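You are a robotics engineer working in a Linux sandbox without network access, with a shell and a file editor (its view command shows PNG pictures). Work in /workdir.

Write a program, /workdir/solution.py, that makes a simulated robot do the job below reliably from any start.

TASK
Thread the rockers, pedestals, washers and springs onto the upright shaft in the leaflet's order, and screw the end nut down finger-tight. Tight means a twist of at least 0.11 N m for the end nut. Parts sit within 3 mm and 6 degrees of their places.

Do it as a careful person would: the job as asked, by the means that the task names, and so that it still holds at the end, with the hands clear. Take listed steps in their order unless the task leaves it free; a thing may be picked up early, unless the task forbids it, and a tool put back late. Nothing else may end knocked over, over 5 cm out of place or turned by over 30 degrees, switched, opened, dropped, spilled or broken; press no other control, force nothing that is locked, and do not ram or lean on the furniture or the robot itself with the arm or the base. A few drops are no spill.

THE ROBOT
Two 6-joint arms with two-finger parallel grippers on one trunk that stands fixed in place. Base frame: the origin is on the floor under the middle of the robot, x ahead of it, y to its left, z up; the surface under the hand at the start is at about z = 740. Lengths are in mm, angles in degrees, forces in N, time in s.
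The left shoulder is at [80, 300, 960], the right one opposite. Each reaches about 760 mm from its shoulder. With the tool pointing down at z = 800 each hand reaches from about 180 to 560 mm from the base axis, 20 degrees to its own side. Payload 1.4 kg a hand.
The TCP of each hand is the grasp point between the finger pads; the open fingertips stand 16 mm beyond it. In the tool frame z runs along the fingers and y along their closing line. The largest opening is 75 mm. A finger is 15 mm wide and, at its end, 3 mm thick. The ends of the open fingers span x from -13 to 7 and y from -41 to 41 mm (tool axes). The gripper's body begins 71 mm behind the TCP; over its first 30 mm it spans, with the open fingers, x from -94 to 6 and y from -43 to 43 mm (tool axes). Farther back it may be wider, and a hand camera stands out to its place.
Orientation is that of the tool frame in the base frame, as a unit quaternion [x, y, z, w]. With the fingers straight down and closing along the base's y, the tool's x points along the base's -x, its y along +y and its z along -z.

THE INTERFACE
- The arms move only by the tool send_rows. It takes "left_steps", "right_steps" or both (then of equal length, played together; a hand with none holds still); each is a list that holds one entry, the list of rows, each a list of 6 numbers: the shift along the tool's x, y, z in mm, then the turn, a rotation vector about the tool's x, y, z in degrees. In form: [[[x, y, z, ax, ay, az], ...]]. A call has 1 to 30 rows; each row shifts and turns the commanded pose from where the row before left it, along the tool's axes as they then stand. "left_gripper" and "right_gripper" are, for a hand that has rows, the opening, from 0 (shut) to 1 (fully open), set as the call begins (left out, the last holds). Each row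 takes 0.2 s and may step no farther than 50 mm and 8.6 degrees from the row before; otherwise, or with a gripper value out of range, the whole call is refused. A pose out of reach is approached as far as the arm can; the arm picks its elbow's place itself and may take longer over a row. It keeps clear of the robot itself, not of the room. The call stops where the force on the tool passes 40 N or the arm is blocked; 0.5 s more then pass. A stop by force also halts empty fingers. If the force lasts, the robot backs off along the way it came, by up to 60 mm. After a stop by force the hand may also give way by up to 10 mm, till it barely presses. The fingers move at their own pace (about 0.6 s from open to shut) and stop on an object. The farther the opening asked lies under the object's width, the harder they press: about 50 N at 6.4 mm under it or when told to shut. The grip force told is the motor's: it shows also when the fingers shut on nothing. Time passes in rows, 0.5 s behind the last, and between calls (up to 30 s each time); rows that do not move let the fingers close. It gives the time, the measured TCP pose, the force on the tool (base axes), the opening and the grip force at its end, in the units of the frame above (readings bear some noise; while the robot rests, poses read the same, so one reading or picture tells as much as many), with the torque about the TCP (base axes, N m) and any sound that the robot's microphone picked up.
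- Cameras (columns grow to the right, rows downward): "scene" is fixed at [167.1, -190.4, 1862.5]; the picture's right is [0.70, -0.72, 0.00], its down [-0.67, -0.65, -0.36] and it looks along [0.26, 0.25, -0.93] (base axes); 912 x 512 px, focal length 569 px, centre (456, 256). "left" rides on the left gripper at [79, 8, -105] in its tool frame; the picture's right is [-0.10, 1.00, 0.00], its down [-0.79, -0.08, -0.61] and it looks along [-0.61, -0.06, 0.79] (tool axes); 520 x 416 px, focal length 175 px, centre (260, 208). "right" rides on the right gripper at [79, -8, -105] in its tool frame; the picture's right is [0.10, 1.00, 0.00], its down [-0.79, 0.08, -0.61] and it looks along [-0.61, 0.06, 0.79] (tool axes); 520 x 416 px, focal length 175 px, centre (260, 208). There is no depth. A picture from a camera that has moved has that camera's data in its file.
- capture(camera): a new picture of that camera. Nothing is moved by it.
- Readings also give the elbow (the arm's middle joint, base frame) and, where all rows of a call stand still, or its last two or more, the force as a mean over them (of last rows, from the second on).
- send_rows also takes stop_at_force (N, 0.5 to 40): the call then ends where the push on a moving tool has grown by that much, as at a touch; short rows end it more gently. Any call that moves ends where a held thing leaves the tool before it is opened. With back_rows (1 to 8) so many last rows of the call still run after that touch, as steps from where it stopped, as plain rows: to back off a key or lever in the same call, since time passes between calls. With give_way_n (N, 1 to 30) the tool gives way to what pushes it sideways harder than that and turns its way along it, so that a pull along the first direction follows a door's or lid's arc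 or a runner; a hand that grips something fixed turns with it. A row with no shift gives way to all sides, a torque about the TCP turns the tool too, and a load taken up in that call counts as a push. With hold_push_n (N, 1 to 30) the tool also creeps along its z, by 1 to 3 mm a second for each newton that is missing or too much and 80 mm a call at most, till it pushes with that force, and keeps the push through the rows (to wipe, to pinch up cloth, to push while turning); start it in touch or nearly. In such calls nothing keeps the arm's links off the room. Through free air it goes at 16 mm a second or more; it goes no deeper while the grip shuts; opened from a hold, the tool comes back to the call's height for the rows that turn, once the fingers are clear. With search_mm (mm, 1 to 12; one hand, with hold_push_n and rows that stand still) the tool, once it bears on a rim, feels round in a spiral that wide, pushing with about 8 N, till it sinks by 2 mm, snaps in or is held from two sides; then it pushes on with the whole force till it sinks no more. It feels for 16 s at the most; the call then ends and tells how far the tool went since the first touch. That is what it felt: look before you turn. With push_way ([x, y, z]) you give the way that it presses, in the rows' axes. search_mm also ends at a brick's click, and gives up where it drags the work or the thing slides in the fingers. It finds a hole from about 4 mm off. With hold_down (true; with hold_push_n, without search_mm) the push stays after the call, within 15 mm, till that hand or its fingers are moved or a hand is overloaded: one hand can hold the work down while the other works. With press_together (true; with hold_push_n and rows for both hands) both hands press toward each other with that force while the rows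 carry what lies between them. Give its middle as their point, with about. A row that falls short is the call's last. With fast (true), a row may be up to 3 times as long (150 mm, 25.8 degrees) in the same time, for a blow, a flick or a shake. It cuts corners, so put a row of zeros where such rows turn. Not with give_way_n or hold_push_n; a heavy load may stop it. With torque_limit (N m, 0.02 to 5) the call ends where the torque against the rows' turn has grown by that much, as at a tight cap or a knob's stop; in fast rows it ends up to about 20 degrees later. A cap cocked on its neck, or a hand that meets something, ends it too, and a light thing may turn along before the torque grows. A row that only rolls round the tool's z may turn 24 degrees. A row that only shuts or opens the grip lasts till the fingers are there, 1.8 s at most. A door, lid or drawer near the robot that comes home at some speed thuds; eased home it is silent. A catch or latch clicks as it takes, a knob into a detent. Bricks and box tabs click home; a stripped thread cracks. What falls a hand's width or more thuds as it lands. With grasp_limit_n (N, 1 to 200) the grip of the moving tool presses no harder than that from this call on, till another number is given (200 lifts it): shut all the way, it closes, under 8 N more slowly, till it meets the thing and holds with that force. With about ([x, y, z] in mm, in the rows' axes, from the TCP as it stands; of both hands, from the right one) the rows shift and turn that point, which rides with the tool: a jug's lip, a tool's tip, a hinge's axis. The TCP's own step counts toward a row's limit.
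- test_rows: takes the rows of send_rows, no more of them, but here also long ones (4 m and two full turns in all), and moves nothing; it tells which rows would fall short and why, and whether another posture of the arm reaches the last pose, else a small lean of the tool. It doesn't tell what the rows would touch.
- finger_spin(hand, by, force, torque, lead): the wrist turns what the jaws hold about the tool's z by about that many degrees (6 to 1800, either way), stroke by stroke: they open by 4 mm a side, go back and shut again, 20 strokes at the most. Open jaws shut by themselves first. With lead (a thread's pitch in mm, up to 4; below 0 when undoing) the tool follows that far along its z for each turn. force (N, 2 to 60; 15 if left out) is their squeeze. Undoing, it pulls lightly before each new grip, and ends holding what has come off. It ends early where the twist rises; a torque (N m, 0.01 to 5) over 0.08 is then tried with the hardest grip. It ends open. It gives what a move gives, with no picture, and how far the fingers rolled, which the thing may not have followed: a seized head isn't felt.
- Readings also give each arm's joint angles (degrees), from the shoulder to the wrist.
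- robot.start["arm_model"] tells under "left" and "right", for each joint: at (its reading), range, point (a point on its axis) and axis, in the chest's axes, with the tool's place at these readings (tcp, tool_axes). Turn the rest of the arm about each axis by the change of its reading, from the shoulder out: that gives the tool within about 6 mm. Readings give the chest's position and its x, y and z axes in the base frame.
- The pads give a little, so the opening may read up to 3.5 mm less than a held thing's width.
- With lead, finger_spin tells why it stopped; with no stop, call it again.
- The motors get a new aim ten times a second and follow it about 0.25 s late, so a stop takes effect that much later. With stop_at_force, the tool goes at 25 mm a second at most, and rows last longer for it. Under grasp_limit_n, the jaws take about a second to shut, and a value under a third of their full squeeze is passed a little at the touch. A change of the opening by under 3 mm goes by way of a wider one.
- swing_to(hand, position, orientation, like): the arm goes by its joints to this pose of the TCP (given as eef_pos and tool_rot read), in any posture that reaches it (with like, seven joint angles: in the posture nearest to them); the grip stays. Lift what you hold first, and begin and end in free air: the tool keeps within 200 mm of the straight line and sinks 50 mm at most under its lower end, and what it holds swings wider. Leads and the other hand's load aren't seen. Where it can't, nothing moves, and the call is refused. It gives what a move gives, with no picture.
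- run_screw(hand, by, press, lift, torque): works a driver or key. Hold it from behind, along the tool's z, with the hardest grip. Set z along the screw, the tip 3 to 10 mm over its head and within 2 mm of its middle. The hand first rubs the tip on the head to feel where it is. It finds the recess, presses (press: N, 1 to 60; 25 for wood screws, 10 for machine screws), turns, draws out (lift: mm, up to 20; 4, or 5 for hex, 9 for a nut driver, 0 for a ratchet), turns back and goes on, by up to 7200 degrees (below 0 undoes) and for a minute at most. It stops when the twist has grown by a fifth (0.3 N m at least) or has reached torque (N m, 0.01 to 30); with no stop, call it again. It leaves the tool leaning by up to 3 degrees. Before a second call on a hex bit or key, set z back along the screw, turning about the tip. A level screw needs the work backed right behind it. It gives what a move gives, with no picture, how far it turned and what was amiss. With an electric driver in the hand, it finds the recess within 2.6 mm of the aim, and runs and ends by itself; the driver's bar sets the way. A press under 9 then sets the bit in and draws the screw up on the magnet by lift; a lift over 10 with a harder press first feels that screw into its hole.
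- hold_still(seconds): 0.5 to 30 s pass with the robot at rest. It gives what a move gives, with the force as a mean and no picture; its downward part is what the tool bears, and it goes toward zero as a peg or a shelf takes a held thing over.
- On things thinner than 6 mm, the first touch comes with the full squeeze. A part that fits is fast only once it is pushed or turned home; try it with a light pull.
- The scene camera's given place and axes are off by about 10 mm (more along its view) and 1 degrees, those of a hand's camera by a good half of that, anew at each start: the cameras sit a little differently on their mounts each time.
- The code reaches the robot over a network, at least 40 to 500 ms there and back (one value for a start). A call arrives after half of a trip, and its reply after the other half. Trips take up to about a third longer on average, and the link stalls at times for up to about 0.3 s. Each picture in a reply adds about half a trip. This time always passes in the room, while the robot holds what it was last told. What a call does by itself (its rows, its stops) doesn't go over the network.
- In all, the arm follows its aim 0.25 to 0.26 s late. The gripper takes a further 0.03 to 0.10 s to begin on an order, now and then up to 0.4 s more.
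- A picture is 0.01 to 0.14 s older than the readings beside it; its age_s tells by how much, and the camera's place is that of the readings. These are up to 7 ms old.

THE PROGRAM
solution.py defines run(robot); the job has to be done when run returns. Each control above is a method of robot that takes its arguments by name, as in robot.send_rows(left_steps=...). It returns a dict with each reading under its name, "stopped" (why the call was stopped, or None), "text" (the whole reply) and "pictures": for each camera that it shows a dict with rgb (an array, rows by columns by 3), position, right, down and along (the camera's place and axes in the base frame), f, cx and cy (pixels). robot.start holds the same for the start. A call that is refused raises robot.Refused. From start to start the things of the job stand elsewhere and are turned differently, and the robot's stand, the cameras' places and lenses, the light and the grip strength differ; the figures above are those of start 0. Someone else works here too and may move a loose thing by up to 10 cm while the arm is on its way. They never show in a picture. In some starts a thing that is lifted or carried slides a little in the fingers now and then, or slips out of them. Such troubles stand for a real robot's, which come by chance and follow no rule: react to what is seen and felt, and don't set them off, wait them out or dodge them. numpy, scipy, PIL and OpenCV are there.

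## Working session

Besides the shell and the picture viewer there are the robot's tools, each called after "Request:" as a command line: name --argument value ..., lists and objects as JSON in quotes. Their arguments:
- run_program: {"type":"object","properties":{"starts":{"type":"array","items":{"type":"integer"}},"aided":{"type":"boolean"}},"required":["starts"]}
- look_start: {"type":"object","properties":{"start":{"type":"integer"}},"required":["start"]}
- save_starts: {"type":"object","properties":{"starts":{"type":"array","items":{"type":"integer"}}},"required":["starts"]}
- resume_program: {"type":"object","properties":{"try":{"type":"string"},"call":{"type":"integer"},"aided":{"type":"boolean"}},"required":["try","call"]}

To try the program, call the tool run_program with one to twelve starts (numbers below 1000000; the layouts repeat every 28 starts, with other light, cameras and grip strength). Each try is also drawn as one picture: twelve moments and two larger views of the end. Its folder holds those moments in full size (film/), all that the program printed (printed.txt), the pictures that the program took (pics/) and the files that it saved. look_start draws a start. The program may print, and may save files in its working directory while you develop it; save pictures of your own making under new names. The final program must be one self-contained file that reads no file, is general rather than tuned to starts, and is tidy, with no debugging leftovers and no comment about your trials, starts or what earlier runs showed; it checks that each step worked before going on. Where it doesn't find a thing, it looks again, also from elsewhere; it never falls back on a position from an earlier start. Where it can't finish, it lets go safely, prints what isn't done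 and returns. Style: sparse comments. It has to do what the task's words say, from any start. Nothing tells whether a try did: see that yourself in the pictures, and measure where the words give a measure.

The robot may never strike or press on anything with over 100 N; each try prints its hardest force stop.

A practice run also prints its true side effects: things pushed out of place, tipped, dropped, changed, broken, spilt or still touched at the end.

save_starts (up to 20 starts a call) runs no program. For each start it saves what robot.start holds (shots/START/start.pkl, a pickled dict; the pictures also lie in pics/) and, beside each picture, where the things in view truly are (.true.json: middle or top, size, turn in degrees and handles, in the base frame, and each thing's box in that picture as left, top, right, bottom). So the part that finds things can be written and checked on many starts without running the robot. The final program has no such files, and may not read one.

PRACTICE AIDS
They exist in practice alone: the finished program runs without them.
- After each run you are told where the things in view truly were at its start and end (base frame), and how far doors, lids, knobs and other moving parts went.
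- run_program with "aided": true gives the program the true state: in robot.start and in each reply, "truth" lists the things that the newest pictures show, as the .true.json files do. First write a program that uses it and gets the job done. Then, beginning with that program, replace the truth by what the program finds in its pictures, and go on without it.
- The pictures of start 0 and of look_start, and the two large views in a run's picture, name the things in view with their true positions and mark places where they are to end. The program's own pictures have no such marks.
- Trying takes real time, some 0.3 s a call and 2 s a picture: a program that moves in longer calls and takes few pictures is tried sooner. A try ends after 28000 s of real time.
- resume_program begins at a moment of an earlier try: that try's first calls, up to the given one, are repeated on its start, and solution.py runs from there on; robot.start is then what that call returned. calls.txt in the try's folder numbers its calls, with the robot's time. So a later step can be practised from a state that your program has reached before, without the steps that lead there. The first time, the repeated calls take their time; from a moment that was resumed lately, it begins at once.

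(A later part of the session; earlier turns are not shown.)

```bash
cd /workdir && cat src/e_bench.py src/f_survey.py
```

```text
# ---------------------------------------------------------------- the bench

CELLS = np.dstack(np.meshgrid(np.arange(150.0, 960, 10), np.arange(-750.0, 760, 10), [TABLE], indexing="ij"))


@dataclass(eq=False)
class Thing:
    name: str
    R: np.ndarray
    t: np.ndarray
    sightings: list = field(default_factory=list)
    kind: str = ""

    @property
    def shape(self):
        return SHAPES[self.name]

    @property
    def middle(self):
        return self.t + self.R @ self.shape.middle

    @property
    def fallen(self):
        return self.name in FALLEN


def at_cells(image, points):
    index = np.round((points[..., :2] - CELLS[0, 0, :2]) / 10).astype(int)
    index = np.clip(index, 0, np.array(image.shape) - 1)
    return image[index[..., 0], index[..., 1]]


def distance_from(cells):
    return 10 * cv2.distanceTransform((~cells).astype(np.uint8), cv2.DIST_L2, 5) - 5


class Bench:
    """What is known to stand on the table, and how the arms get around it."""

    def __init__(self, robot):
        self.arms = [Arm(robot, "left"), Arm(robot, "right")]
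        self.things, self.gone, self.stack, self.fixture = [], [], [], None
        self.bare = np.zeros(CELLS.shape[:2], bool)
        self.to_wall = self.to_edge = np.full(CELLS.shape[:2], 1e3)

    @property
    def top(self):
        return COLLAR + sum(part.shape.height for part in self.stack)

    @property
    def pegs(self):
        return [rack.t + rack.R @ peg for rack in self.things if rack.name == "rack" for peg in PEGS]

    def on_axis(self, z):
        return np.r_[self.fixture.t[:2], z]

    def assembly(self, without):
        """The fixture and the stack as one shape, about the shaft's foot."""
        foot = self.fixture.t
        return Shape("assembly", [(ANY, piece @ thing.R.T + thing.t - foot) for thing in [self.fixture] + self.stack
                                  if thing is not without for piece in thing.shape.pieces], faint=self.fixture.shape.faint)

    def within_reach(self, spot):
        return min(norm((spot - arm.chain.point[0])[:2]) for arm in self.arms) < 780

    def forget(self, thing):
        self.things.remove(thing)
        self.gone.append(thing)

    def map_table(self, views):
        """Whatever lies beyond the table that has been seen counts as a wall that leans back like the leaflet."""
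        for view in views:
            sharp = view.shows(CELLS) & (norm(CELLS - view.eye) < 3.2 * (view.eye[2] - TABLE))
            self.bare |= sharp & (view.sample(view.table, view.project(CELLS)[0]) > 0.7)
        table = self.bare.copy()
        for thing in self.things:
            table |= thing.shape.distance((CELLS.reshape(-1, 3) + UP - thing.t) @ thing.R).reshape(table.shape) < 25
        table = cv2.morphologyEx(table.astype(np.uint8), cv2.MORPH_OPEN, np.ones((3, 3), np.uint8))
        table = cv2.morphologyEx(table, cv2.MORPH_CLOSE, np.ones((9, 9), np.uint8))
        _, patches = cv2.connectedComponents(table, connectivity=4)
        table = patches == at_cells(patches, self.fixture.t)
        self.to_edge = distance_from(~table)
        self.to_wall = distance_from(~table & (CELLS[..., 0] > 600))

    def clearance(self, arm, q, width, skip=(), load=None, landing=False):
        """The least gap between the arm and its surroundings, for each row of joint angles."""
        centres, radii = arm.spheres(q, width)
        if load is not None:
            p, R = arm.place(q)
            points = load.shape.points[::len(load.shape.points) // 24] @ load.R.T + load.t
            centres = np.concatenate([p[:, None] + points @ np.swapaxes(R, 1, 2), centres], 1)
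            radii = np.r_[np.full(len(points), 2.0), radii]
        x, y, z = np.moveaxis(centres, -1, 0)
        low = landing & (radii < 7)
        gaps = np.min([z - TABLE + 60 * low, np.maximum(x - 170, z - 930), arm.side * y + 290, 630 - np.abs(y),
                       np.maximum(at_cells(self.to_wall, centres) + 0.3 * (z - TABLE), z - 1070)], 0)
        for thing in self.things + self.stack:
            if thing not in skip:
                near = norm(centres - thing.middle) < thing.shape.radius + 40 + radii
                near &= z - radii < (thing.shape.points @ thing.R[2]).max() + thing.t[2] + 40
                gaps[near] = np.minimum(gaps[near], thing.shape.distance((centres[near] - thing.t) @ thing.R))
        return np.minimum((gaps - radii).min(1), 40)

    def route(self, arm, goal, width, load=None, gap=16.0):
        """Joint angles to pass on a clear way to the goal."""
        start = arm.joints
        ends = self.clearance(arm, np.array([start, goal]), width, load=load)
        near = []
        for p, R in map(arm.place, (start, goal)):
            steps = np.column_stack(grid([0, -70, -140], [0] if gap > 10 else [-45, 0, 45], [-60, 0, 60, 130]))
            near.append(arm.solve(p + steps @ yawed(heading_of(R)).T, R))
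        x, y, z, heading = grid([330, 430], [0, 170, 320], [860, 1000], [-60, -10])
        far = arm.solve(np.c_[x, arm.side * y, z], tool(arm.side * heading, 35))
        nodes = np.vstack([start, goal, *near, far])
        free = (arm.margin(nodes) > 0) & (self.clearance(arm, nodes, width, load=load) > gap)
        nodes = nodes[np.r_[True, True, free[2:]]]
        places = arm.place(nodes)[0]
        length = norm(places[:, None] - places) + 2 * norm(nodes[:, None] - nodes) + 30
        checked = set()
        while True:
            cost, before = dijkstra(length, indices=1, return_predecessors=True)
            if not np.isfinite(cost[0]):
                if gap > 5:
                    return self.route(arm, goal, width, load, gap / 2)
                raise Trouble(f"no clear way for the {arm.name} arm")
            way = [0]
            while way[-1] != 1:
                way.append(before[way[-1]])
            legs = [leg for leg in zip(way, way[1:]) if leg not in checked]
            if not legs:
                return nodes[way]
            for a, b in legs:
                q = np.linspace(nodes[a], nodes[b], int(length[a, b] / 20) + 2)
                slope, dip = (0.15, 1.5) if gap > 5 else (0.05, 3.5)
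                eased = (ends + slope * norm(arm.place(q)[0][:, None] - places[:2])).min(1) - dip
                checked.add((a, b))
                if (self.clearance(arm, q, width, load=load) < np.minimum(gap, eased)).any():
                    length[a, b] = length[b, a] = np.inf
                    break

    def travel(self, arm, p, R, opening=None, load=None, gap=16.0):
        """Takes one arm to a pose, with the other one out of its way."""
        for other in self.arms:
            if other is not arm:
                self.park(other)
        way = self.route(arm, arm.solve(p, R), max(arm.width, opening or 0), load, gap)
        arm.sweep(way, 36.0 if load is None else 28.0, opening=opening)

    def park(self, arm):
        p, R = parking(arm)
        if norm(arm.pose[0] - p) > 50:
            arm.sweep(self.route(arm, arm.solve(p, R), FULL_OPENING), opening=FULL_OPENING)

    def look_at(self, spot, arms=None, height=210.0, gap=25.0):
        """A picture from a clear place that shows this spot of the table."""
        heading, tilt = grid(np.arange(-105, 106, 15), [0, 12, 24, 36])
        R = tool(heading, tilt)
        eye = np.r_[spot[:2], TABLE + height] - height * np.tan(np.radians(tilt + 16))[:, None] * forward(heading)
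        choices = []
        for arm in arms or self.arms:
            p = eye - R @ arm.eye
            q = arm.solve(p, R)
            score = 0.5 * np.minimum(arm.margin(q), 25) - tilt - 0.04 * norm(p - arm.pose[0])
            usable = (arm.margin(q) > 4) & (self.clearance(arm, q, FULL_OPENING) > gap)
            choices += [(score[i], arm, p[i], R[i]) for i in np.flatnonzero(usable)]
        if not choices:
            return None
        _, arm, p, R = max(choices, key=lambda choice: choice[0])
        self.travel(arm, p, R, FULL_OPENING, gap=gap)
        return arm.look()

    def screens(self, view, thing, load=None):
        """The things that may hide a part of this one."""
        ray, (p, R) = unit(thing.middle - view.eye), view.tool
        held = [] if load is None else [(load.shape, R @ load.R, p + R @ load.t)]
        return held + [(other.shape, other.R, other.t) for other in self.things + self.stack if other is not thing
                       and norm(np.cross(other.middle - view.eye, ray)) < other.shape.radius + thing.shape.radius
                       and (other.middle - thing.middle) @ ray < other.shape.radius + thing.shape.radius]


def parking(arm):
    return np.array([330.0, arm.side * 400, 930]), tool(arm.side * 20, 10)


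# ---------------------------------------------------------------- survey

ORDER = ["inlet rocker", "plain pedestal", "exhaust rocker", "washer", "spring", "washer",
         "inlet rocker", "oil pedestal", "exhaust rocker", "washer", "spring", "washer",
         "inlet rocker", "plain pedestal", "exhaust rocker", "washer", "nut"]
ARM_SPREAD = np.r_[np.repeat([0.7, 3.0, 4.0, 4.5, 0.5], 3), 0.6]
VIEW_SPREAD = np.array([0.6, 0.6, 0.5, 0.17, 0.17, 0.15])
SURVEY_RING = [(330, 290, 930, -80, 12), (430, 310, 950, -45, 42), (450, 330, 930, -5, 25), (340, 370, 920, 45, 10)]
UPRIGHT = np.eye(3)


def shape_name(kind):
    return kind if kind in SHAPES else family(kind)


def ways_of_lying(kind):
    return [shape_name(kind)] + [name for name in FALLEN if name.split(maxsplit=1)[1] == shape_name(kind)]


def least_support(kind):
    """An empty peg has edges enough to pass for half a washer."""
    return 0.66 if kind == "washer" else 0.55


def adjust(arms, views, things, scales):
    """Fits the arms' errors, the things' places and some slack in each view to all sightings."""
    blocks = ([(arm, arm.error, ARM_SPREAD) for arm in arms] + [(view, view.slack, VIEW_SPREAD) for view in views]
              + [(thing, np.zeros(3), np.full(3, 50.0)) for thing in things])
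    ends = np.cumsum([len(value) for _, value, _ in blocks])
    index = {id(owner): np.arange(end - len(value), end) for (owner, value, _), end in zip(blocks, ends)}
    prior = np.diag(1 / np.concatenate([spread for _, _, spread in blocks]))
    for arm in arms:
        # The errors turn the hand far more than they shift its tip.
        p, _, points, axes = arm.chain.frames(arm.chain.at)
        at = index[id(arm)]
        prior[np.ix_(at[6:9], at[:6])] = np.radians(np.cross(axes, p - points)).T / ARM_SPREAD[6]
    for scale in scales:
        H = prior.T @ prior
        g = -H @ np.concatenate([value for _, value, _ in blocks])
        for thing in things:
            period = thing.shape.period
            for seen in thing.sightings:
                view, twist = seen.view, yaw_of(seen.R @ thing.R.T)
                R = yawed(twist - (wrap(twist, period) if period else 0)) @ thing.R
                placed = seen.points @ R.T + thing.t
                miss = ((seen.pixels - view.project(placed)[0]) * seen.normals).sum(1)
                G = view.gradient(placed, seen.normals)
                by_view = -np.c_[G, np.radians(np.cross(placed - view.eye, G))]
                by_yaw = np.radians(np.cross(placed - thing.t, G))[:, 2] * bool(period)
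                J = np.c_[by_view @ view.motion, by_view, G[:, :2], by_yaw]
                weights = seen.weights / (1 + np.average(miss ** 2, weights=seen.weights + 1e-9) / scale ** 2) ** 2
                at = np.concatenate([index[id(owner)] for owner in (view.arm, view, thing)])
                H[np.ix_(at, at)] += (J.T * weights) @ J
                g[at] += (J.T * weights) @ miss
        step = np.linalg.solve(H, g)
        for owner, value, _ in blocks[:len(arms) + len(views)]:
            value += step[index[id(owner)]]
        for view in views:
            view.arm.locate(view)
        for thing in things:
            dx, dy, turn = step[index[id(thing)]]
            thing.R, thing.t = yawed(turn) @ thing.R, thing.t + [dx, dy, 0]


def cluster(found, gate):
    """Groups the sightings of several views into things."""
    things = []
    for seen, pixel in sorted(found, key=lambda pair: norm(pair[0].t - pair[0].view.eye)):
        t, period = seen.view.on_plane(pixel, TABLE), seen.shape.period
        reach = gate * (2 if seen.name in ("fixture", "rack") else 1)
        same = [thing for thing in things if family(thing.name) == family(seen.name) and norm(thing.t - t) < reach
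                and all(other.view is not seen.view for other in thing.sightings)
                and (not period or abs(wrap(yaw_of(seen.R @ thing.R.T), period)) < 20)]
        if same:
            min(same, key=lambda thing: norm(thing.t - t)).sightings.append(seen)
        else:
            things.append(Thing(seen.name, yawed(yaw_of(seen.R)), t, [seen]))
    return things


def evidence(thing, views, edges=True):
    """Agreement of colours, the table's share around and the edges' support; near views count most."""
    rows = [(1e-9, -1, 0, 0)]
    for view in views:
        _, mean, around, share = view.judge(thing.shape, thing.R, thing.t)
        if share > 0.6 and norm(thing.middle - view.eye) < 600:
            support = view.track(thing.shape, thing.R, thing.t, [2, 2, 1, 0.5, 0.5, 3], reaches=(1.5,)).support if edges else 0
            rows.append((share / norm(thing.middle - view.eye) ** 2, mean, around, support))
    rows = np.array(rows)
    return np.average(rows[:, 1:], 0, rows[:, 0])


def overlap(a, b):
    return a.shape.distance((b.middle[None] * [1, 1, 0] + (b.t[2] + 4) * UP - a.t) @ a.R)[0] < 8


def shade(rocker, views):
    """A rocker's brightness against the table around it."""
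    top = np.array([[x, y, 15] for x in (20, 25, 30, 35) for y in (-2, 0, 1.5)]) @ rocker.R.T + rocker.t
    around = level(circle(60) + rocker.t[:2], TABLE)
    shades = []
    for view in views:
        bare = view.shows(around) & (view.sample(view.table, view.project(around)[0][None])[0] > 0.7)
        if view.shows(top).all() and bare.sum() > 5 and norm(rocker.t - view.eye) < 2.2 * (view.eye[2] - TABLE):
            shades.append(view.brightness(top) - view.brightness(around[bare]))
    return np.median(shades) if shades else 0.0


def nipple(pedestal, views):
    """Above zero where the oil nipple shows."""
    return sum(view.judge(SHAPES["oil pedestal"], pedestal.R, pedestal.t)[0]
               - view.judge(SHAPES["pedestal"], pedestal.R, pedestal.t)[0] for view in views)


class Survey:
    """Finds the fixture and the parts, and from them the errors of the arms and cameras."""

    def __init__(self, bench):
        self.bench, self.views, self.found = bench, [], []
        self.registered, self.divide = 0, 0.0

    def add(self, view):
        if view is not None:
            view.read_colours()
            self.views.append(view)
            for seen in view.detect(STANDING):
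                self.found.append((seen, view.project(seen.t)[0]))

    def register(self):
        bench, self.registered = self.bench, len(self.views)
        for gate in (45, 25, 14):
            things = cluster([pair for pair in self.found if pair[0].name != "rack"], gate)
            adjust(bench.arms, self.views, things, gate / np.array([2, 4, 8, 14]))
        racks = [Thing("rack", rack.R, rack.t + shift * rack.R[:, 1]) for shift in range(-64, 65, 8)
                 for rack in cluster([pair for pair in self.found if pair[0].name == "rack"], 25)]
        things += sorted(racks, key=lambda rack: evidence(rack, self.views, False)[0])[-1:]
        known, bench.things = bench.things, []
        self.refine(things, 6)
        rated = [(thing, *evidence(thing, self.views)) for thing in things]
        for thing, mean, around, support in sorted(rated, key=lambda r: -r[3] - 0.2 * r[1] - (r[0].name == "fixture")):
            plausible = mean > 0.1 and around > (0.25 if thing.name == "fixture" else 0.5) and support > 0.47
            if plausible and bench.within_reach(thing.t) and not any(
                    overlap(other, thing) or other.name == thing.name == "fixture" for other in bench.things):
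                bench.things.append(thing)
        fixtures = [thing for thing in bench.things if thing.name == "fixture"]
        if not fixtures:
            bench.things = known
            return
        bench.fixture = fixtures[0]
        washers = [Thing("washer", UPRIGHT, peg) for peg in bench.pegs]
        bench.things += [washer for washer in washers if evidence(washer, self.views, False)[0] > -0.6]
        self.sort_out()
        self.refine(bench.things, 3)
        bench.things = [thing for thing in bench.things if thing.sightings or thing.name in ("washer", "rack", "fixture")]
        bench.map_table(self.views)

    def refine(self, things, leeway):
        """Follows each thing's edges in every view that shows it, and fits everything to them."""
        for thing in things:
            views = [view for view in self.views if thing.name == "fixture" or (
                view.shows(thing.middle) and norm(thing.middle - view.eye) < 500)]
            tracked = [view.track(thing.shape, thing.R, thing.t, [leeway, leeway, 2, 0.7, 0.7, leeway],
                                  self.bench.screens(view, thing)) for view in views]
            thing.sightings = [seen for seen in tracked if seen.support > 0.5 and len(seen.points) > 20]
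        adjust(self.bench.arms, self.views, things, (6, 3, 1.5, 1, 1))

    def learn(self, view, load=None):
        """Adds a view of the known things to the fit."""
        bench, kept = self.bench, copy(view)
        kept.slack = np.zeros(6)
        for thing in bench.things:
            if thing is bench.fixture or (view.shows(thing.middle) and norm(thing.middle - view.eye) < 450):
                seen = kept.track(thing.shape, thing.R, thing.t, [3, 3, 1.5, 0.6, 0.6, 2], bench.screens(view, thing, load))
                if seen.support > 0.6 and len(seen.points) > 20:
                    thing.sightings.append(seen)
        kept.rgb = kept.contrast = kept.blind = None
        self.views.append(kept)
        adjust(bench.arms, self.views, bench.things + bench.gone, (4, 2, 1))
        for part in bench.stack:
            part.t = bench.on_axis(part.t[2])
        view.arm.locate(view)

    def classify(self, thing, views):
        """Tells a light rocker from a dark one and the oil pedestal from a plain one."""
        thing.kind = thing.name
        if thing.name == "rocker":
            thing.kind = "inlet rocker" if shade(thing, views) > self.divide else "exhaust rocker"
        elif family(thing.name) == "pedestal":
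            thing.name, thing.kind = ("oil pedestal",) * 2 if nipple(thing, views) > 0 else ("pedestal", "plain pedestal")

    def sort_out(self):
        shades = [shade(thing, self.views) for thing in self.bench.things if thing.name == "rocker"]
        self.divide = np.median(shades) if len(shades) == 6 else 0.0
        for thing in self.bench.things:
            self.classify(thing, self.views)

    def seek(self, lost):
        """Looks for a part around its last place, and then all over the table; true once it is found."""
        bench = self.bench
        ring = [lost.t[:2] + 120 * forward(angle)[:2] for angle in range(0, 360, 90)]
        for spot in [lost.t[:2]] + ring + sorted(SEARCH, key=lambda spot: norm(spot - lost.t[:2])):
            view = bench.look_at(np.array(spot))
            if view is None:
                continue
            self.learn(view)
            for guess in sorted(self.candidates(view, lost.kind), key=lambda guess: norm(guess.t - lost.t)):
                found = self.confirm(guess, lost.kind, view) if self.unknown(guess) else None
                if found is not None:
                    bench.things.append(found)
                    if found.kind == lost.kind:
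                        return True
        return False

    def unknown(self, thing):
        bench = self.bench
        return bench.within_reach(thing.t) and not any(
            overlap(other, thing) for other in bench.things if other.name != "rack" or family(thing.name) != "washer")

    def candidates(self, view, kind):
        """What in the picture may be a part of this kind, however it lies."""
        view.read_colours()
        sightings = [seen for seen in view.detect(STANDING + ways_of_lying(kind)[1:])
                     if family(seen.name) == family(kind) and seen.support > least_support(kind) - 0.1]
        if kind == "washer":
            on_pegs = [self.likeliest(view, Thing(kind, UPRIGHT, peg), kind) for peg in self.bench.pegs]
            sightings += [seen for seen in on_pegs if seen.support > least_support(kind)]
        return [Thing(seen.name, yawed(yaw_of(seen.R)), seen.t) for seen in sightings]

    def likeliest(self, view, guess, kind):
        """The best of the ways in which a part may lie about here."""
        pegs = [peg for peg in self.bench.pegs if kind == "washer" and norm((peg - guess.t)[:2]) < 20]
        tries = []
        for name in dict.fromkeys([guess.name] + ways_of_lying(kind)):
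            shape, lean = SHAPES[name], 6 if name == "fallen washer" else 0.5
            for R in yawed(np.arange(0, max(shape.period, 1), 24)) @ guess.R:
                t = np.r_[(guess.middle - R @ shape.middle)[:2], TABLE]
                if pegs:
                    t = pegs[0] + R @ [9, 0, -7.5] * (name in FALLEN)
                tries.append(view.track(shape, R, t, [3.5, 3.5, 1, lean, lean, 8 * bool(shape.period)]))
        return max(tries, key=lambda seen: seen.support - 0.04 * (seen.name in FALLEN))

    def confirm(self, guess, kind, view):
        """The part behind a guess, if a closer picture shows it too."""
        view = self.bench.look_at(guess.t, height=165.0) or view
        view.read_colours()
        seen = self.likeliest(view, guess, kind)
        z = TABLE + (seen.t[2] > TABLE + 4) * (PEGS[0, 2] - 7.5 * (seen.name in FALLEN))
        found = Thing(seen.name, yawed(yaw_of(seen.R)), np.r_[seen.t[:2], z], kind=kind)
        print("  confirm", seen.name, "s%.2f" % seen.support, seen.t)  # dbg
        if not found.fallen:
            self.classify(found, [view])
        return found if seen.support > least_support(kind) else None

    def missing(self):
        kinds = [thing.kind for thing in self.bench.things + self.bench.stack]
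        return [kind for kind in dict.fromkeys(ORDER) if kinds.count(kind) < ORDER.count(kind)]

    def doubtful(self):
        return [thing for thing in self.bench.things if thing.name != "washer" and
                sum((250 / norm(thing.middle - seen.view.eye)) ** 2 for seen in thing.sightings) < 1]

    def look_around(self):
        """Pictures from each arm's own side, and more of them if these don't show the fixture."""
        for turn in (0, 20, -12):
            for arm in self.bench.arms:
                for x, y, z, heading, tilt in SURVEY_RING:
                    p, R = np.array([x, arm.side * y, z]), tool(arm.side * (heading + turn), tilt)
                    arm.sweep([arm.joints, arm.solve(p, R)])
                    self.add(arm.look())
            self.register()
            if self.bench.fixture is not None:
                return
        raise Trouble("the fixture is nowhere to be seen")

    def run(self):
        bench = self.bench
        for arm in bench.arms:
            self.add(arm.look(arm.robot.start["pictures"][arm.name]))
        self.look_around()
        shaft = bench.fixture.t * [1, 1, 0]
        for arm in bench.arms:
            for x, y in ((-170, 40), (130, 150)):
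                self.add(bench.look_at(shaft + [x, arm.side * y, 0], [arm], gap=30.0))
        self.register()
        for thing in self.doubtful():
            self.add(bench.look_at(thing.t))
        for spot in [None] + SEARCH:
            if spot and self.missing():
                self.add(bench.look_at(np.array(spot)))
            if len(self.views) > self.registered:
                self.register()
        self.calibrate()

    def calibrate(self):
        """Pictures from postures like those of the job."""
        bench = self.bench
        for arm in bench.arms:
            poses = [(np.array([430, arm.side * 290, 850]), heading) for heading in (75, -80)]
            poses += [(bench.on_axis(z) - back * forward(arm.side * heading), heading)
                      for heading, back, z in ((-65, 110, 860), (-65, 45, 1050), (-10, 45, 1050))]
            for p, heading in poses:
                R = tool(arm.side * heading, 50)
                q = arm.solve(p, R)[None]
                if arm.margin(q) > 2 and bench.clearance(arm, q, FULL_OPENING) > 14:
                    bench.travel(arm, p, R, FULL_OPENING, gap=25.0)
                    self.learn(arm.look())


SEARCH = [(700, -200), (700, 100), (520, -430), (520, 430), (340, -220), (340, 220), (680, -400), (680, 350),
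          (520, -200), (520, 200), (330, 0), (330, -450), (330, 450)]
```

```bash
cd /workdir && cat src/g_plan.py; cat dev/wrap.py; ls; ls runs 2>/dev/null | tail; cat dev/out.py dev/hl.py dev/yaws.py
```

```text
# ---------------------------------------------------------------- grasps and plans

HOVER = 75.0
OVER_TIP = TIP + 22
FAR_TILT = 62.0
LEANING = (40, 44, 48, 50, 52, 56)
STEEP = (0, 15, 30)


@dataclass(frozen=True)
class Grasp:
    """Where the pads meet a part, and the hand's heading, both in the part's frame."""
    centre: tuple
    heading: float
    width: float
    tips: float
    tilts: tuple = STEEP + LEANING
    threads: bool = True
    cost: float = 0.0
    tumble: float = 0.0

    @property
    def opening(self):
        return self.width + 14 if self.width else 0

    def pose(self, t, yaw, tilt):
        """The tool's pose on a level part, with the fingertips as far over its underside as `tips` says."""
        heading, lean = yaw + self.heading, np.radians(tilt)
        rise = self.tips + np.maximum(14 * np.cos(lean) + 6 * np.sin(lean), 15 * np.cos(lean))
        p = t + yawed(yaw) @ [*self.centre, 0] + np.multiply.outer(rise, UP)
        return p - 0.11 * np.asarray(tilt)[..., None] * forward(heading), tool(heading, tilt)

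    def clearing_tilt(self, z, tilt):
        """The least tilt from this one on that keeps the gripper's body off the shaft, with the part at this height."""
        tilts = np.arange(tilt, 70, 0.5)
        p, R = self.pose(z * UP, np.full(len(tilts), -self.heading), tilts)
        face = p[:, None] + np.linspace([0, 0, -64.5], [-94, 0, -64.5], 20) @ np.swapaxes(R, 1, 2)
        return tilts[((face[..., 0] < -15.5) | (face[..., 2] > TIP + 12)).all(1).argmax()]


@dataclass(frozen=True)
class Hook:
    """The shut fingertips in a part's bore. A rolled hand reaches farther and keeps its camera higher."""
    heading: float
    roll: float
    tips: float
    opening: float = 0.0

    def pose(self, t, yaw, tilt):
        R = tool(self.heading, tilt) @ yawed(self.roll)
        return t + self.tips * UP - R @ [5, -3 * np.sign(self.roll), 14], R


def pedestal_grasps(length):
    """Across the foot's ends for threading; the other ways, some of them askew, only move it on the table."""
    ways = [(-25.5, 90, 54), (-25.5, 270, 54), (-2, 270, 32), (length / 2 - 31, 0, length), (length / 2 - 31, 180, length)]
    return and_higher([Grasp((0, -25.5), 90, 54, 4.5)], 10) + [Grasp((0, -2), 90, 32, 4.5, (0, 15), False, 1)] + [
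        Grasp((0, y), heading + skew, width, 4.5, threads=False, cost=2 + abs(skew) / 2 + 6 * (width > 60))
        for y, heading, width in ways for skew in ((0, -16, 16) if width < 60 else (0,))]


def and_higher(grasps, tips):
    """A higher hold keeps the camera off the table with the hand leaning farther, and so reaches farther."""
    return grasps + [replace(grasp, tips=tips, tilts=LEANING[-1:], cost=grasp.cost + 3) for grasp in grasps]


def tumbling(width, tips, ahead=(0, 180), behind=(0, 180)):
    """Holds that tip a fallen part back as the hand leans ahead or comes upright, and some that only move it."""
    return [Grasp((0, 0), heading, width, tips, (tilt,), False, cost, tumble)
            for headings, tilt, tumble, cost in ((ahead, -12, 68, 0), (ahead, 0, 56, 4), (behind, 52, -64, 2))
            for heading in headings] + [
        Grasp((0, 0), heading, width, tips, threads=False, cost=16) for heading in range(0, 360, 30 if width < 30 else 180)]


GRASPS = {
    "rocker": and_higher([Grasp((0, 0), end + skew, 30, 4.8 + 0.18 * max(skew, 0) * (end == 0), cost=abs(skew) / 8)
                          for end in (0, 180) for skew in range(-20, 21, 10)], 9.5),
    "pedestal": pedestal_grasps(47),
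    "oil pedestal": pedestal_grasps(67),
    "spring": and_higher([Grasp((0, 0), heading, 26, 6.5) for heading in range(-180, 180, 15)], 12),
    "washer": [Grasp((0, 0), heading, 32, -4.6) for heading in range(-180, 180, 15)],
    "nut": [Grasp((0, 0), heading, 19, 5.6) for heading in range(-180, 180, 60)],
    "fallen spring": tumbling(26, 7),
    "fallen nut": tumbling(24.5, 7, [0], [180]),
    "upturned nut": tumbling(26, 7, range(0, 360, 60), range(0, 360, 60)),
    "fallen pedestal": tumbling(32, 20),
    "fallen oil pedestal": tumbling(32, 20),
    "fallen washer": [Grasp((0, 0), end + skew, 32, 1.5, threads=False, cost=abs(skew) / 5)
                      for end in (0, 180) for skew in range(-60, 61, 20)],
}


def lies_flat(thing):
    return thing.name == "washer" and thing.t[2] < TABLE + 8


def grasps_for(thing):
    """The fingertips reach below a washer on its peg; one on the table is best pinched with the hand upright."""
    if not lies_flat(thing):
        return GRASPS[thing.name]
    return [replace(grasp, tips=2.0, tilts=tilts, cost=cost) for grasp in GRASPS[thing.name]
            for tilts, cost in ((STEEP + LEANING[:1], 0), (LEANING[1:2], 8), (LEANING[2:-1], 20))]


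@dataclass
class Plan:
    """How to take a thing. The goal is a place, yaw and tumble on the table, a hook's pull, or none for the shaft."""
    score: float
    thing: Thing
    arm: Arm
    grasp: Grasp
    tilt: float
    goal: tuple = None
    rise: float = 0.0

    @property
    def spot(self):
        """Where the hand's camera sees the thing; that is a little higher or lower than it stands."""
        return self.thing.t + self.rise * UP

    @property
    def pose(self):
        return self.grasp.pose(self.spot, yaw_of(self.thing.R), self.tilt)


def best(plans):
    return max(filter(None, plans), key=lambda plan: plan.score, default=None)


class Planner:
    """Chooses how to take a part: straight to the shaft, or first to a better place on the table."""

    def __init__(self, bench):
        self.bench, self.tried, self.gap = bench, [], 2.5

    @property
    def target_yaw(self):
        return wrap(yaw_of(self.bench.fixture.R), 180) - 90

    def rate(self, arm, p, R, width, skip, lifts=(0, 25, HOVER), least=2.0, plenty=16.0):
        """How comfortably the hand can come down to these poses; minus infinity where it can't."""
        joints = [arm.solve(p + lift * UP, R) for lift in lifts]
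        margin = np.min([arm.margin(q) for q in joints], 0)
        usable = margin > least
        gap = np.zeros(len(p))
        if usable.any():
            gap[usable] = np.min([self.bench.clearance(arm, q[usable], width, skip, landing=True) for q in joints], 0)
        repeats = sum((norm(p - spot) < 12) & (np.abs(wrap(heading_of(R) - heading_of(axes))) < 8)
                      for user, spot, axes in self.tried if user is arm)
        rating = np.minimum(margin - plenty, 0) + 1.5 * np.minimum(gap - 10, 0) - 8 * repeats
        return np.where(usable & (gap > self.gap) & (repeats < 2), rating, -np.inf)

    @property
    def turning_height(self):
        return min(self.bench.top + 16, SHOULDER - 7)

    def at_shaft(self, arm, grasp, yaws, z, tilt):
        bench = self.bench
        p, R = grasp.pose(bench.on_axis(z), yaws, tilt)
        return self.rate(arm, p, R, grasp.opening, [bench.fixture] + bench.stack, (0,), 8 + self.gap, 20.0)

    @property
    def pivot_height(self):
        return max(SHOULDER - 34, self.bench.top + 4)

    def course(self, arm, name, grasp, tilt, steep=None):
        """A rating of this grasp at the shaft; the part's yaws over the tip and on the stack, and the last tilt."""
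        top, low = self.bench.top, self.turning_height
        yaws = arm.side * np.arange(-85.0, 26, 5) - grasp.heading
        ends = np.full(len(yaws), self.target_yaw) if SHAPES[name].period == 360 else yaws
        turns, steep = wrap(ends - yaws), steep or grasp.clearing_tilt(top, tilt)
        if name == "nut":
            stages = [(yaws, OVER_TIP, tilt), (yaws, SHOULDER, tilt)]
        else:
            stages = [(yaws, OVER_TIP, tilt), (yaws, self.pivot_height, tilt), (yaws, low, steep),
                      (ends - turns / 2, low, steep), (ends, low + 10, steep), (ends, top, steep)]
        rating = np.min([self.at_shaft(arm, grasp, *stage) for stage in stages], 0)
        # Only a round part can pivot between the pads.
        usable = (np.abs(turns) < 60) & (steep == tilt or family(name) != "pedestal")
        rating = np.where(usable, rating - np.abs(turns) / 8, -np.inf)
        i = rating.argmax()
        courses = [(rating[i], (ends[i] - turns[i], ends[i], steep))]
        if name == "rocker" and rating[i] < -6 and steep < FAR_TILT:
            rating, course = self.course(arm, name, grasp, tilt, FAR_TILT)
            courses.append((rating - 5, course))
        return max(courses)

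    def holds(self, thing, threading):
        """The ways to take a thing where it lies."""
        plans = []
        for arm in self.bench.arms:
            for grasp in grasps_for(thing):
                tilts = np.array([tilt for tilt in grasp.tilts if tilt in LEANING or not threading], float)
                if grasp.threads or not threading:
                    p, R = grasp.pose(thing.t, np.full(len(tilts), yaw_of(thing.R)), tilts)
                    rating = self.rate(arm, p, R, grasp.opening, [thing])
                    plans += [Plan(score - grasp.cost, thing, arm, grasp, tilt)
                              for score, tilt in zip(rating, tilts) if score > -np.inf]
        return plans

    def direct(self, thing):
        plans, at_shaft = [], {}
        for plan in self.holds(thing, True):
            key = plan.arm, plan.tilt, plan.grasp if thing.shape.period == 360 else plan.grasp.tips
            if key not in at_shaft:
                at_shaft[key] = self.course(plan.arm, thing.name, plan.grasp, plan.tilt)[0]
            rating = at_shaft[key]
            if rating > -np.inf:
                score = plan.score + 0.6 * rating - 0.3 * abs(plan.tilt - 54)
                plans.append(replace(plan, score=score))
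        return best(plans)

    def room(self, thing, spots):
        """How far these spots are from the table's edge and from all other things."""
        others = [other.shape.distance((spots + 5 * UP - other.t) @ other.R)
                  for other in self.bench.things if other is not thing]
        return np.min(others + [at_cells(self.bench.to_edge, spots) - 15], 0)

    def staging(self, thing):
        """Free places and turns on the table, rated by how well the part goes to the shaft from there."""
        x, y = grid(np.arange(320, 561, 40), np.arange(-360, 361, 40))
        spots = np.c_[x, y, np.full(len(x), TABLE)]
        spots = spots[self.room(thing, spots) > thing.shape.radius + 16]
        index, yaws = grid(np.arange(len(spots)), np.arange(0, 360 if thing.fallen else max(thing.shape.period, 1), 15))
        places, scores = spots[index.astype(int)], np.full(len(yaws), -np.inf)
        if thing.fallen:
            return places, yaws, np.minimum(self.room(thing, places) - 70, 0) / 5 - norm(places[:, :2] - [420, 0]) / 40
        for arm in self.bench.arms:
            for grasp in GRASPS[thing.name][::1 if thing.shape.period else 2]:
                for tilt in [tilt for tilt in (48, 52, 56) if grasp.threads and tilt in grasp.tilts]:
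                    rating = self.course(arm, thing.name, grasp, tilt)[0]
                    if rating > -np.inf:
                        here = self.rate(arm, *grasp.pose(places, yaws, tilt), grasp.opening, [thing], (0, HOVER))
                        scores = np.maximum(scores, here + 0.6 * rating - grasp.cost)
                        break
        if np.isfinite(scores).any():
            off = np.abs(wrap(yaws[:, None] - np.unique(yaws[np.isfinite(scores)]))).min(1)
            scores = np.where(np.isfinite(scores), scores, -60 - off / 6 - norm(places[:, :2] - [400, 0]) / 15)
        return places, yaws, scores

    def restage(self, thing):
        holds = sorted(self.holds(thing, False), key=lambda plan: -plan.score)
        if not holds:
            return None
        places, yaws, scores = self.staging(thing)
        plans = []
        for plan in holds[:24]:
            tumble = plan.grasp.tumble
            p, R = plan.grasp.pose(places + 4 * bool(tumble) * UP, yaws, plan.tilt + tumble)
            total = scores + self.rate(plan.arm, p, R, plan.grasp.opening, [thing], (0, HOVER))
            total -= norm(places - thing.t) / 80
            if np.isfinite(total).any():
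                i = total.argmax()
                plans.append(replace(plan, score=plan.score + total[i], goal=(places[i], yaws[i], tumble)))
        return best(plans)

    def drag(self, thing):
        """A pull along the table toward the robot."""
        plans, others = [], [other for other in self.bench.things if other is not thing]
        tilts, outline = np.array([20.0, 35, 50, 56, 59, 62, 65]), thing.shape.points @ thing.R.T + thing.t
        pulls = []
        for angle, length in product(range(105, 256, 15), (35, 70)):
            pull = length * forward(angle)
            swept = np.vstack([outline + pull * share for share in (0.3, 0.6, 1)])
            gap = min(other.shape.distance((swept - other.t) @ other.R).min() for other in others)
            if gap > 0 and at_cells(self.bench.to_edge, thing.t + pull) > 60:
                pulls.append((pull, min(gap, 12)))
        for arm, heading, roll in product(self.bench.arms, range(-90, 91, 10), (0, -50, 50)):
            hook = Hook(heading, roll, thing.shape.height - (5 if thing.name == "nut" else 8))
            p, R = hook.pose(thing.t, 0, tilts)
            start = self.rate(arm, p, R, 0, [thing], (0, 45)) - np.maximum(tilts - 50, 0) / 3 - abs(roll) / 15
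            for pull, gap in pulls if np.isfinite(start).any() else ():
                rating = start + self.rate(arm, p + pull, R, 0, [thing], (0, 45))
                nearer = -pull @ unit((thing.t - arm.chain.point[0]) * [1, 1, 0])
                if rating.max() > -np.inf and nearer > 15:
                    plans.append(Plan(rating.max() + gap + nearer / 4, thing, arm, hook, tilts[rating.argmax()], pull))
        return best(plans)

    def stranded(self):
        """The parts that no hand could take once the whole stack stands in the way."""
        later = copy(self.bench)
        later.things, later.stack = [thing for thing in later.things if thing.kind not in ORDER], []
        for kind in ORDER:
            later.stack.append(Thing(shape_name(kind), yawed(self.target_yaw), later.on_axis(later.top)))
        return [thing for thing in self.bench.things
                if thing.kind in ORDER and thing.name != "washer" and not Planner(later).holds(thing, False)]

    def choose(self, parts, threading=True):
        """The best next move for any of these parts; with less room to spare if there is none."""
        for gap in (2.5, -0.5, -3.5):
            self.gap = gap
            plan = best(map(self.direct, parts)) if threading else None
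            if plan is None or (plan.score < -20 and not self.tried and plan.thing.name != "washer"):
                plan = best(map(self.restage, parts)) or plan
            if plan is None or (plan.score < -28 and len(self.tried) < 3 and plan.thing.name != "washer"):
                plan = best(map(self.drag, parts)) or plan
            if plan is not None:
                self.tried.append((plan.arm, *plan.pose))
                return plan
        return None


# ---- dev wrapper: records every call and a trace for offline analysis
import pickle as _pickle, time as _time, traceback as _tb, inspect as _inspect, builtins as _b
class _Rec:
    def __init__(s, robot): s._r = robot; s.start = robot.start; s.Refused = robot.Refused; s.log = []; s.shots = 0
    def __getattr__(s, name):
        def call(**kw):
            r = getattr(s._r, name)(**kw)
            keep = dict(r); keep['pictures'] = {c: {k: v for k, v in p.items() if k != 'rgb'} for c, p in (r.get('pictures') or {}).items()}
            s.log.append((name, kw, keep)); s.shots += len(keep['pictures'])
            heard = [l for l in r['text'].split('\n') if l.startswith('heard')]
            if heard or r.get('stopped'): print('  t=%s' % r.get('clock'), heard, (r.get('stopped') or '')[:150])
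            return r
        return call
def run(robot):
    np.set_printoptions(precision=1, suppress=True, linewidth=200)
    rec = _Rec(robot); t0 = _time.process_time()
    calls, views, tracks, out = {}, {}, [], []
    def where():
        f = _inspect.currentframe().f_back.f_back; names = []
        while f and f.f_code.co_name != 'run':
            if f.f_code.co_name not in ('<listcomp>', 'send', '<genexpr>'): names.append(f.f_code.co_name)
            f = f.f_back
        return '>'.join(names[::-1])
    take, look, track = Arm.take, Arm.look, View.track
    def take2(a, r):
        take(a, r)
        if rec.log:
            L = job.load; p, R = a.pose
            calls[len(rec.log)] = dict(arm=a.name, pose=(p, R), q=a.joints, lag=a.aim[0] - a.reading[0], lagR=turn_of(a.aim[1] @ a.reading[1].T), where=where(), bias=a.bias.copy(),
                                       load=L and (L.kind, R @ L.R, p + R @ L.t), axis=job.bench.fixture and job.bench.fixture.t.copy())
    def look2(a, picture=None):
        v = look(a, picture); v.call = len(rec.log)
        views[v.call] = dict(arm=a.name, eye=v.eye, R=v.R, tool=v.tool, f=v.f, width=a.width, where=where(), shot=rec.shots, errors=a.error.copy(), joints=v.joints,
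                             things=[(x.name, x.R.copy(), x.t.copy(), x.kind) for x in job.bench.things + job.bench.stack], load=job.load and (job.load.name, job.load.R.copy(), job.load.t.copy())); return v
    def track2(v, shape, R, t, *a, **k):
        s = track(v, shape, R, t, *a, **k); name = shape.name; w = _inspect.currentframe().f_back.f_code.co_name
        if w not in ('evidence', 'refine', '<listcomp>'): tracks.append(dict(call=v.call, name=name, R0=R.copy(), t0=t.copy(), R=s.R, t=s.t, support=s.support, n=0 if s.points is None else len(s.points), where=w, eye=v.eye, cam=v.R, tool=v.tool))
        return s
    Arm.take, Arm.look, View.track = take2, look2, track2
    globals()['print'] = lambda *a, **k: out.append((len(rec.log), ' '.join(map(str, a))))
    job = Job(rec)
    try: job.run()
    except Exception: out.append((len(rec.log), _tb.format_exc()[-700:])); _b.print(out[-1][1][-200:])
    b = job.bench
    _b.print('calls', len(rec.log), 'cpu %.0f' % (_time.process_time() - t0), 'stack', len(b.stack), 'troubles', sum('trouble' in s for _, s in out))
    _pickle.dump(dict(start=robot.start, log=rec.log, calls=calls, views=views, tracks=tracks, out=out, errors=[a.error for a in b.arms],
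                      fixture=b.fixture and (b.fixture.R, b.fixture.t), maps=(b.to_wall, b.to_edge)), open('log.pkl', 'wb'))
__pycache__
build.sh
dev
pics
runs
shots
solution.py
src
start0
026_start30
026_start32
026_start34
026_start36
027_start34
027_start38
027_start40
027_start41
027_start42
027_start44
# prints the program's messages:  python3 dev/out.py RUN...
import pickle, sys, glob
for run in sys.argv[1:]:
    D = pickle.load(open(glob.glob(f'/workdir/runs/{run}*')[0] + '/log.pkl' if not glob.glob(f'/workdir/runs/{run}') else f'/workdir/runs/{run}/log.pkl', 'rb')); print('==', run); last = None
    ev = [(k, s[:int(__import__("os").environ.get("W", 110))] if "Traceback" not in s and "File" not in s else s[-200:]) for k, s in D['out']]
    for k, s in ev:
        if s != last: print(k, s)
        last = s
# calls with the held part's true and believed place about the shaft:  python3 dev/hl.py RUN a b
exec(open('/workdir/dev/lib.py').read())
D = traced(sys.argv[1]); ax = D['fixture'][1] * [1, 1, 0]; last = None
for a, b in zip(sys.argv[2::2], sys.argv[3::2]):
  for i in range(int(a), int(b) + 1):
    n, kw, r = D['log'][i - 1]; c = D['calls'].get(i)
    if c:
        h = c['arm']; p, R = c['pose']; L = c['load']; s = ''
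        if L: last = L
        if last:
            T = [t for t in r.get('truth') or [] if t['name'] in CENTRE and KIND[t['name']] == last[0]]
            T = min(T, key=lambda t: norm(truth_pose(t)[1] - last[2]), default=None)
            s = ('est %s' % (L[2] - ax) if L else '') + (' true %s t%d y%d' % (truth_pose(T)[1] - ax, T['tilt'], T['yaw']) if T else '')
        print(i, h[0], '>'.join(c['where'].split('>')[-3:])[-18:], 'h%.0f t%.0f' % (heading_of(R), tilt_of(R)), 'lag', c['lag'].round(), 'w', r[h + '_gripper_width'], s)
    else: print(i, n, *['| %s s%.2f d%s r%s' % (t['name'], t['support'], t['t'] - t['t0'], turn_of(t['R'] @ t['R0'].T)) for t in D['tracks'] if t['call'] == i and t['where'] != 'learn'][:3])
    for k, s in D['out']:
        if k == i: print('   >>', s[:70])
# true yaw changes of parts that sit on the stack:  python3 dev/yaws.py RUN...
exec(open('/workdir/dev/lib.py').read())
for run in sys.argv[1:]:
    D = traced(run); S = D['fixture'][1]; last = {}; print('==', run); tops = np.cumsum([776] + [SHAPES[TNAME.get(k, k if k in SHAPES else 'pedestal')].height for k in ORDER])
    for i, (n, kw, r) in enumerate(D['log'], 1):
        c = D['calls'].get(i)
        for x in r.get('truth') or []:
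            if x['name'] in TNAME and SHAPES[TNAME[x['name']]].period == 360:
                R, t = truth_pose(x); k = int(np.abs(tops - t[2]).argmin())
                if norm((t - S)[:2]) < 6 and abs(tops[k] - t[2]) < 2.5 and k < 17 and KIND[x["name"]] == ORDER[k]:
                    if k in last and abs(last[k] - x['yaw']) >= 2: print(i, k, x['name'][:8], last[k], '->', x['yaw'], c and c['where'].split('>', 1)[-1][-30:], c and c['load'] and c['load'][0])
                    if k not in last or abs(last[k] - x['yaw']) >= 2: last[k] = x['yaw']
    print(last)
```

```bash
cd /workdir; python3 dev/hl.py 027_start34 672 705
```

```text
672 r centre>settle>go h50 t56 lag [-3. -0. -2.] w 29.7 est [   2.6   -0.8 1043.6] true [   0.8   -1.4 1043. ] t1 y5
673 r centre>settle>go h50 t55 lag [-3. -0.  3.] w 29.7 est [   1.5   -1.4 1038.8] true [  -0.2   -2.4 1039. ] t2 y5
674 r d>pass_shoulder>go h50 t55 lag [-3. -1.  2.] w 29.7 est [   1.5   -0.7 1015.8] true [  -1.2   -1.4 1014. ] t2 y5
   >>   low 1015.8
675 r feel>touch>go h50 t55 lag [ 2.  5. -3.] w 29.7 est [   5.     3.4 1021.3] true [   2.8    1.6 1022. ] t2 y5
676 r feel>touch>go h50 t57 lag [-9. -8. -0.] w 29.7 est [  -2.1   -2.2 1018. ] true [  -3.2   -3.4 1017. ] t1 y5
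   >>   feel 5.8 3.0 z1018.0
677 r feel>touch>go h49 t56 lag [-8.  6. -6.] w 29.7 est [  -1.7    2.1 1024. ] true [  -3.2    0.6 1024. ] t1 y4
678 r feel>touch>go h50 t56 lag [ 2. -3. -3.] w 29.7 est [   6.    -3.9 1021.5] true [   3.8   -4.4 1021. ] t1 y5
   >>   feel 3.8 6.0 z1021.5
679 r shoulder>centre>go h50 t55 lag [-3.  0.  0.] w 29.7 est [   3.4   -1.7 1017.7] true [   1.8   -2.4 1017. ] t2 y5
680 r centre>settle>go h50 t55 lag [-3.  0.  1.] w 29.7 est [   2.4   -0.5 1017.3] true [   0.8   -1.4 1017. ] t2 y5
681 r _shoulder>press>go h50 t58 lag [ -6.  -3. -14.] w 29.7 est [   5.4    2.7 1011.9] true [   3.8    1.6 1012. ] t1 y5
   >>   press 1011.9 [ 4.1 -0.1]
682 r _shoulder>press>go h49 t59 lag [ -7.  -5. -16.] w 29.7 est [   4.6    2.  1012.2] true [   2.8    0.6 1012. ] t2 y5
   >>   press 1012.2 [ 3.1 -0. ]
683 r _shoulder>press>go h50 t59 lag [ -8.  -6. -16.] w 29.7 est [   1.6    0.2 1011.6] true [   0.8   -1.4 1011. ] t2 y5
   >>   press 1011.6 [-0.3  1.2]
684 r _shoulder>press>go h50 t59 lag [ -6.  -6. -17.] w 29.7 est [   2.2   -0.3 1011. ] true [   0.8   -1.4 1011. ] t2 y5
   >>   press 1011.0 [-0.2  0.4]
685 r _shoulder>press>go h50 t58 lag [ -2.  -6. -19.] w 29.7 est [   2.7   -0.5 1010.8] true [   0.8   -1.4 1011. ] t2 y6
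   >>   press 1010.8 [-0.1 -0.1]
686 r _shoulder>press>go h50 t59 lag [ -2.  -5. -20.] w 29.7 est [   3.2    0.4 1010.6] true [   0.8   -0.4 1011. ] t2 y6
   >>   press 1010.6 [0.9 0.1]
687 r d>pass_shoulder>go h50 t56 lag [-3. -0. -4.] w 29.7 est [   2.7   -0.  1030.5] true [   0.8   -0.4 1031. ] t1 y5
688 r d>pass_shoulder>go h50 t56 lag [-2. -0. -1.] w 29.7 est [   2.3   -0.1 1019. ] true [   0.8   -1.4 1018. ] t1 y5
   >>   low 1019.0
689 r feel>touch>go h50 t54 lag [ 4.  6. -2.] w 29.7 est [   4.6    3.8 1020.3] true [   2.8    2.6 1021. ] t3 y5
690 r feel>touch>go h50 t57 lag [-8. -6.  0.] w 29.7 est [  -1.9   -1.8 1017.7] true [  -3.2   -3.4 1017. ] t1 y5
   >>   feel 4.4 4.0 z1017.7
691 r feel>touch>go h49 t56 lag [-8.  6. -5.] w 29.7 est [  -1.7    2.7 1023. ] true [  -3.2    0.6 1023. ] t1 y4
692 r feel>touch>go h50 t56 lag [ 2. -2. -2.] w 29.7 est [   5.7   -4.  1020.4] true [   3.8   -4.4 1021. ] t1 y6
   >>   feel 5.3 4.7 z1020.4
693 r shoulder>centre>go h50 t56 lag [-2.  0. -2.] w 29.7 est [   1.9   -0.2 1019.8] true [  -0.2   -1.4 1020. ] t1 y5
694 r _shoulder>press>go h50 t57 lag [ -4.  -1. -12.] w 29.7 est [   3.     1.2 1010. ] true [   1.8   -0.4 1010. ] t1 y5
   >>   press 1010.0 [1.3 0.4]
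   >>   seat 2.8
695 r ead>release>let_go h50 t57 lag [-1.  1. -1.] w 29.7  true [   1.8   -0.4 1011. ] t1 y5
696 r elease>let_go>grip h50 t57 lag [-2. -0. -2.] w 53.8  true [   0.8   -1.4 1008. ] t0 y6
697 r thread>release>go h50 t57 lag [-2. -0. -4.] w 53.8  true [   0.8   -1.4 1008. ] t0 y6
698 capture | assembly s0.62 d[-1.7  2.4 -0.7] r[ 0.2  0.2 -0.1] | washer s0.94 d[-0.  -0.2  0.8] r[ 1.4 -0.5  0. ]
   >>   washer s0.94 b0.62 [ 0.8  2.4 -0.7] [-0.  -0.2  0.8] -175.3 was -175
699 r square>withdraw>go h49 t57 lag [-1. -2.  5.] w 53.8  true [   0.8   -1.4 1008. ] t0 y6
   >> restage nut [555.5 -12.3 740. ] right 0 30.0 -0 2.5
700 r hover>travel>sweep h36 t30 lag [-0. -0. -3.] w 33.1  true [   0.8   -1.4 1008. ] t0 y6
701 capture | nut s0.69 d[-1.9  0.2 -0.9] r[ 0.1 -0.1 -1.8] | nut s0.71 d[-1.8  0.2 -1. ] r[ 0.2 -0.1 -1.2]
   >>   hover s0.69 [-1.8  0.2 -1. ]
702 r pick>lower>go h34 t31 lag [-3. -2. -5.] w 33.1  true [   0.8   -1.4 1008. ] t0 y6
703 r pick>lower>go h34 t30 lag [-3. -1. -6.] w 33.1  true [   0.8   -1.4 1008. ] t0 y6
704 r pick>settle>go h34 t30 lag [-2. -1. -6.] w 33.1  true [   0.8   -1.4 1008. ] t0 y6
705 r pick>close_on>grip h34 t30 lag [-2. -1. -5.] w 18.3  true [   0.8   -1.4 1008. ] t0 y6
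```

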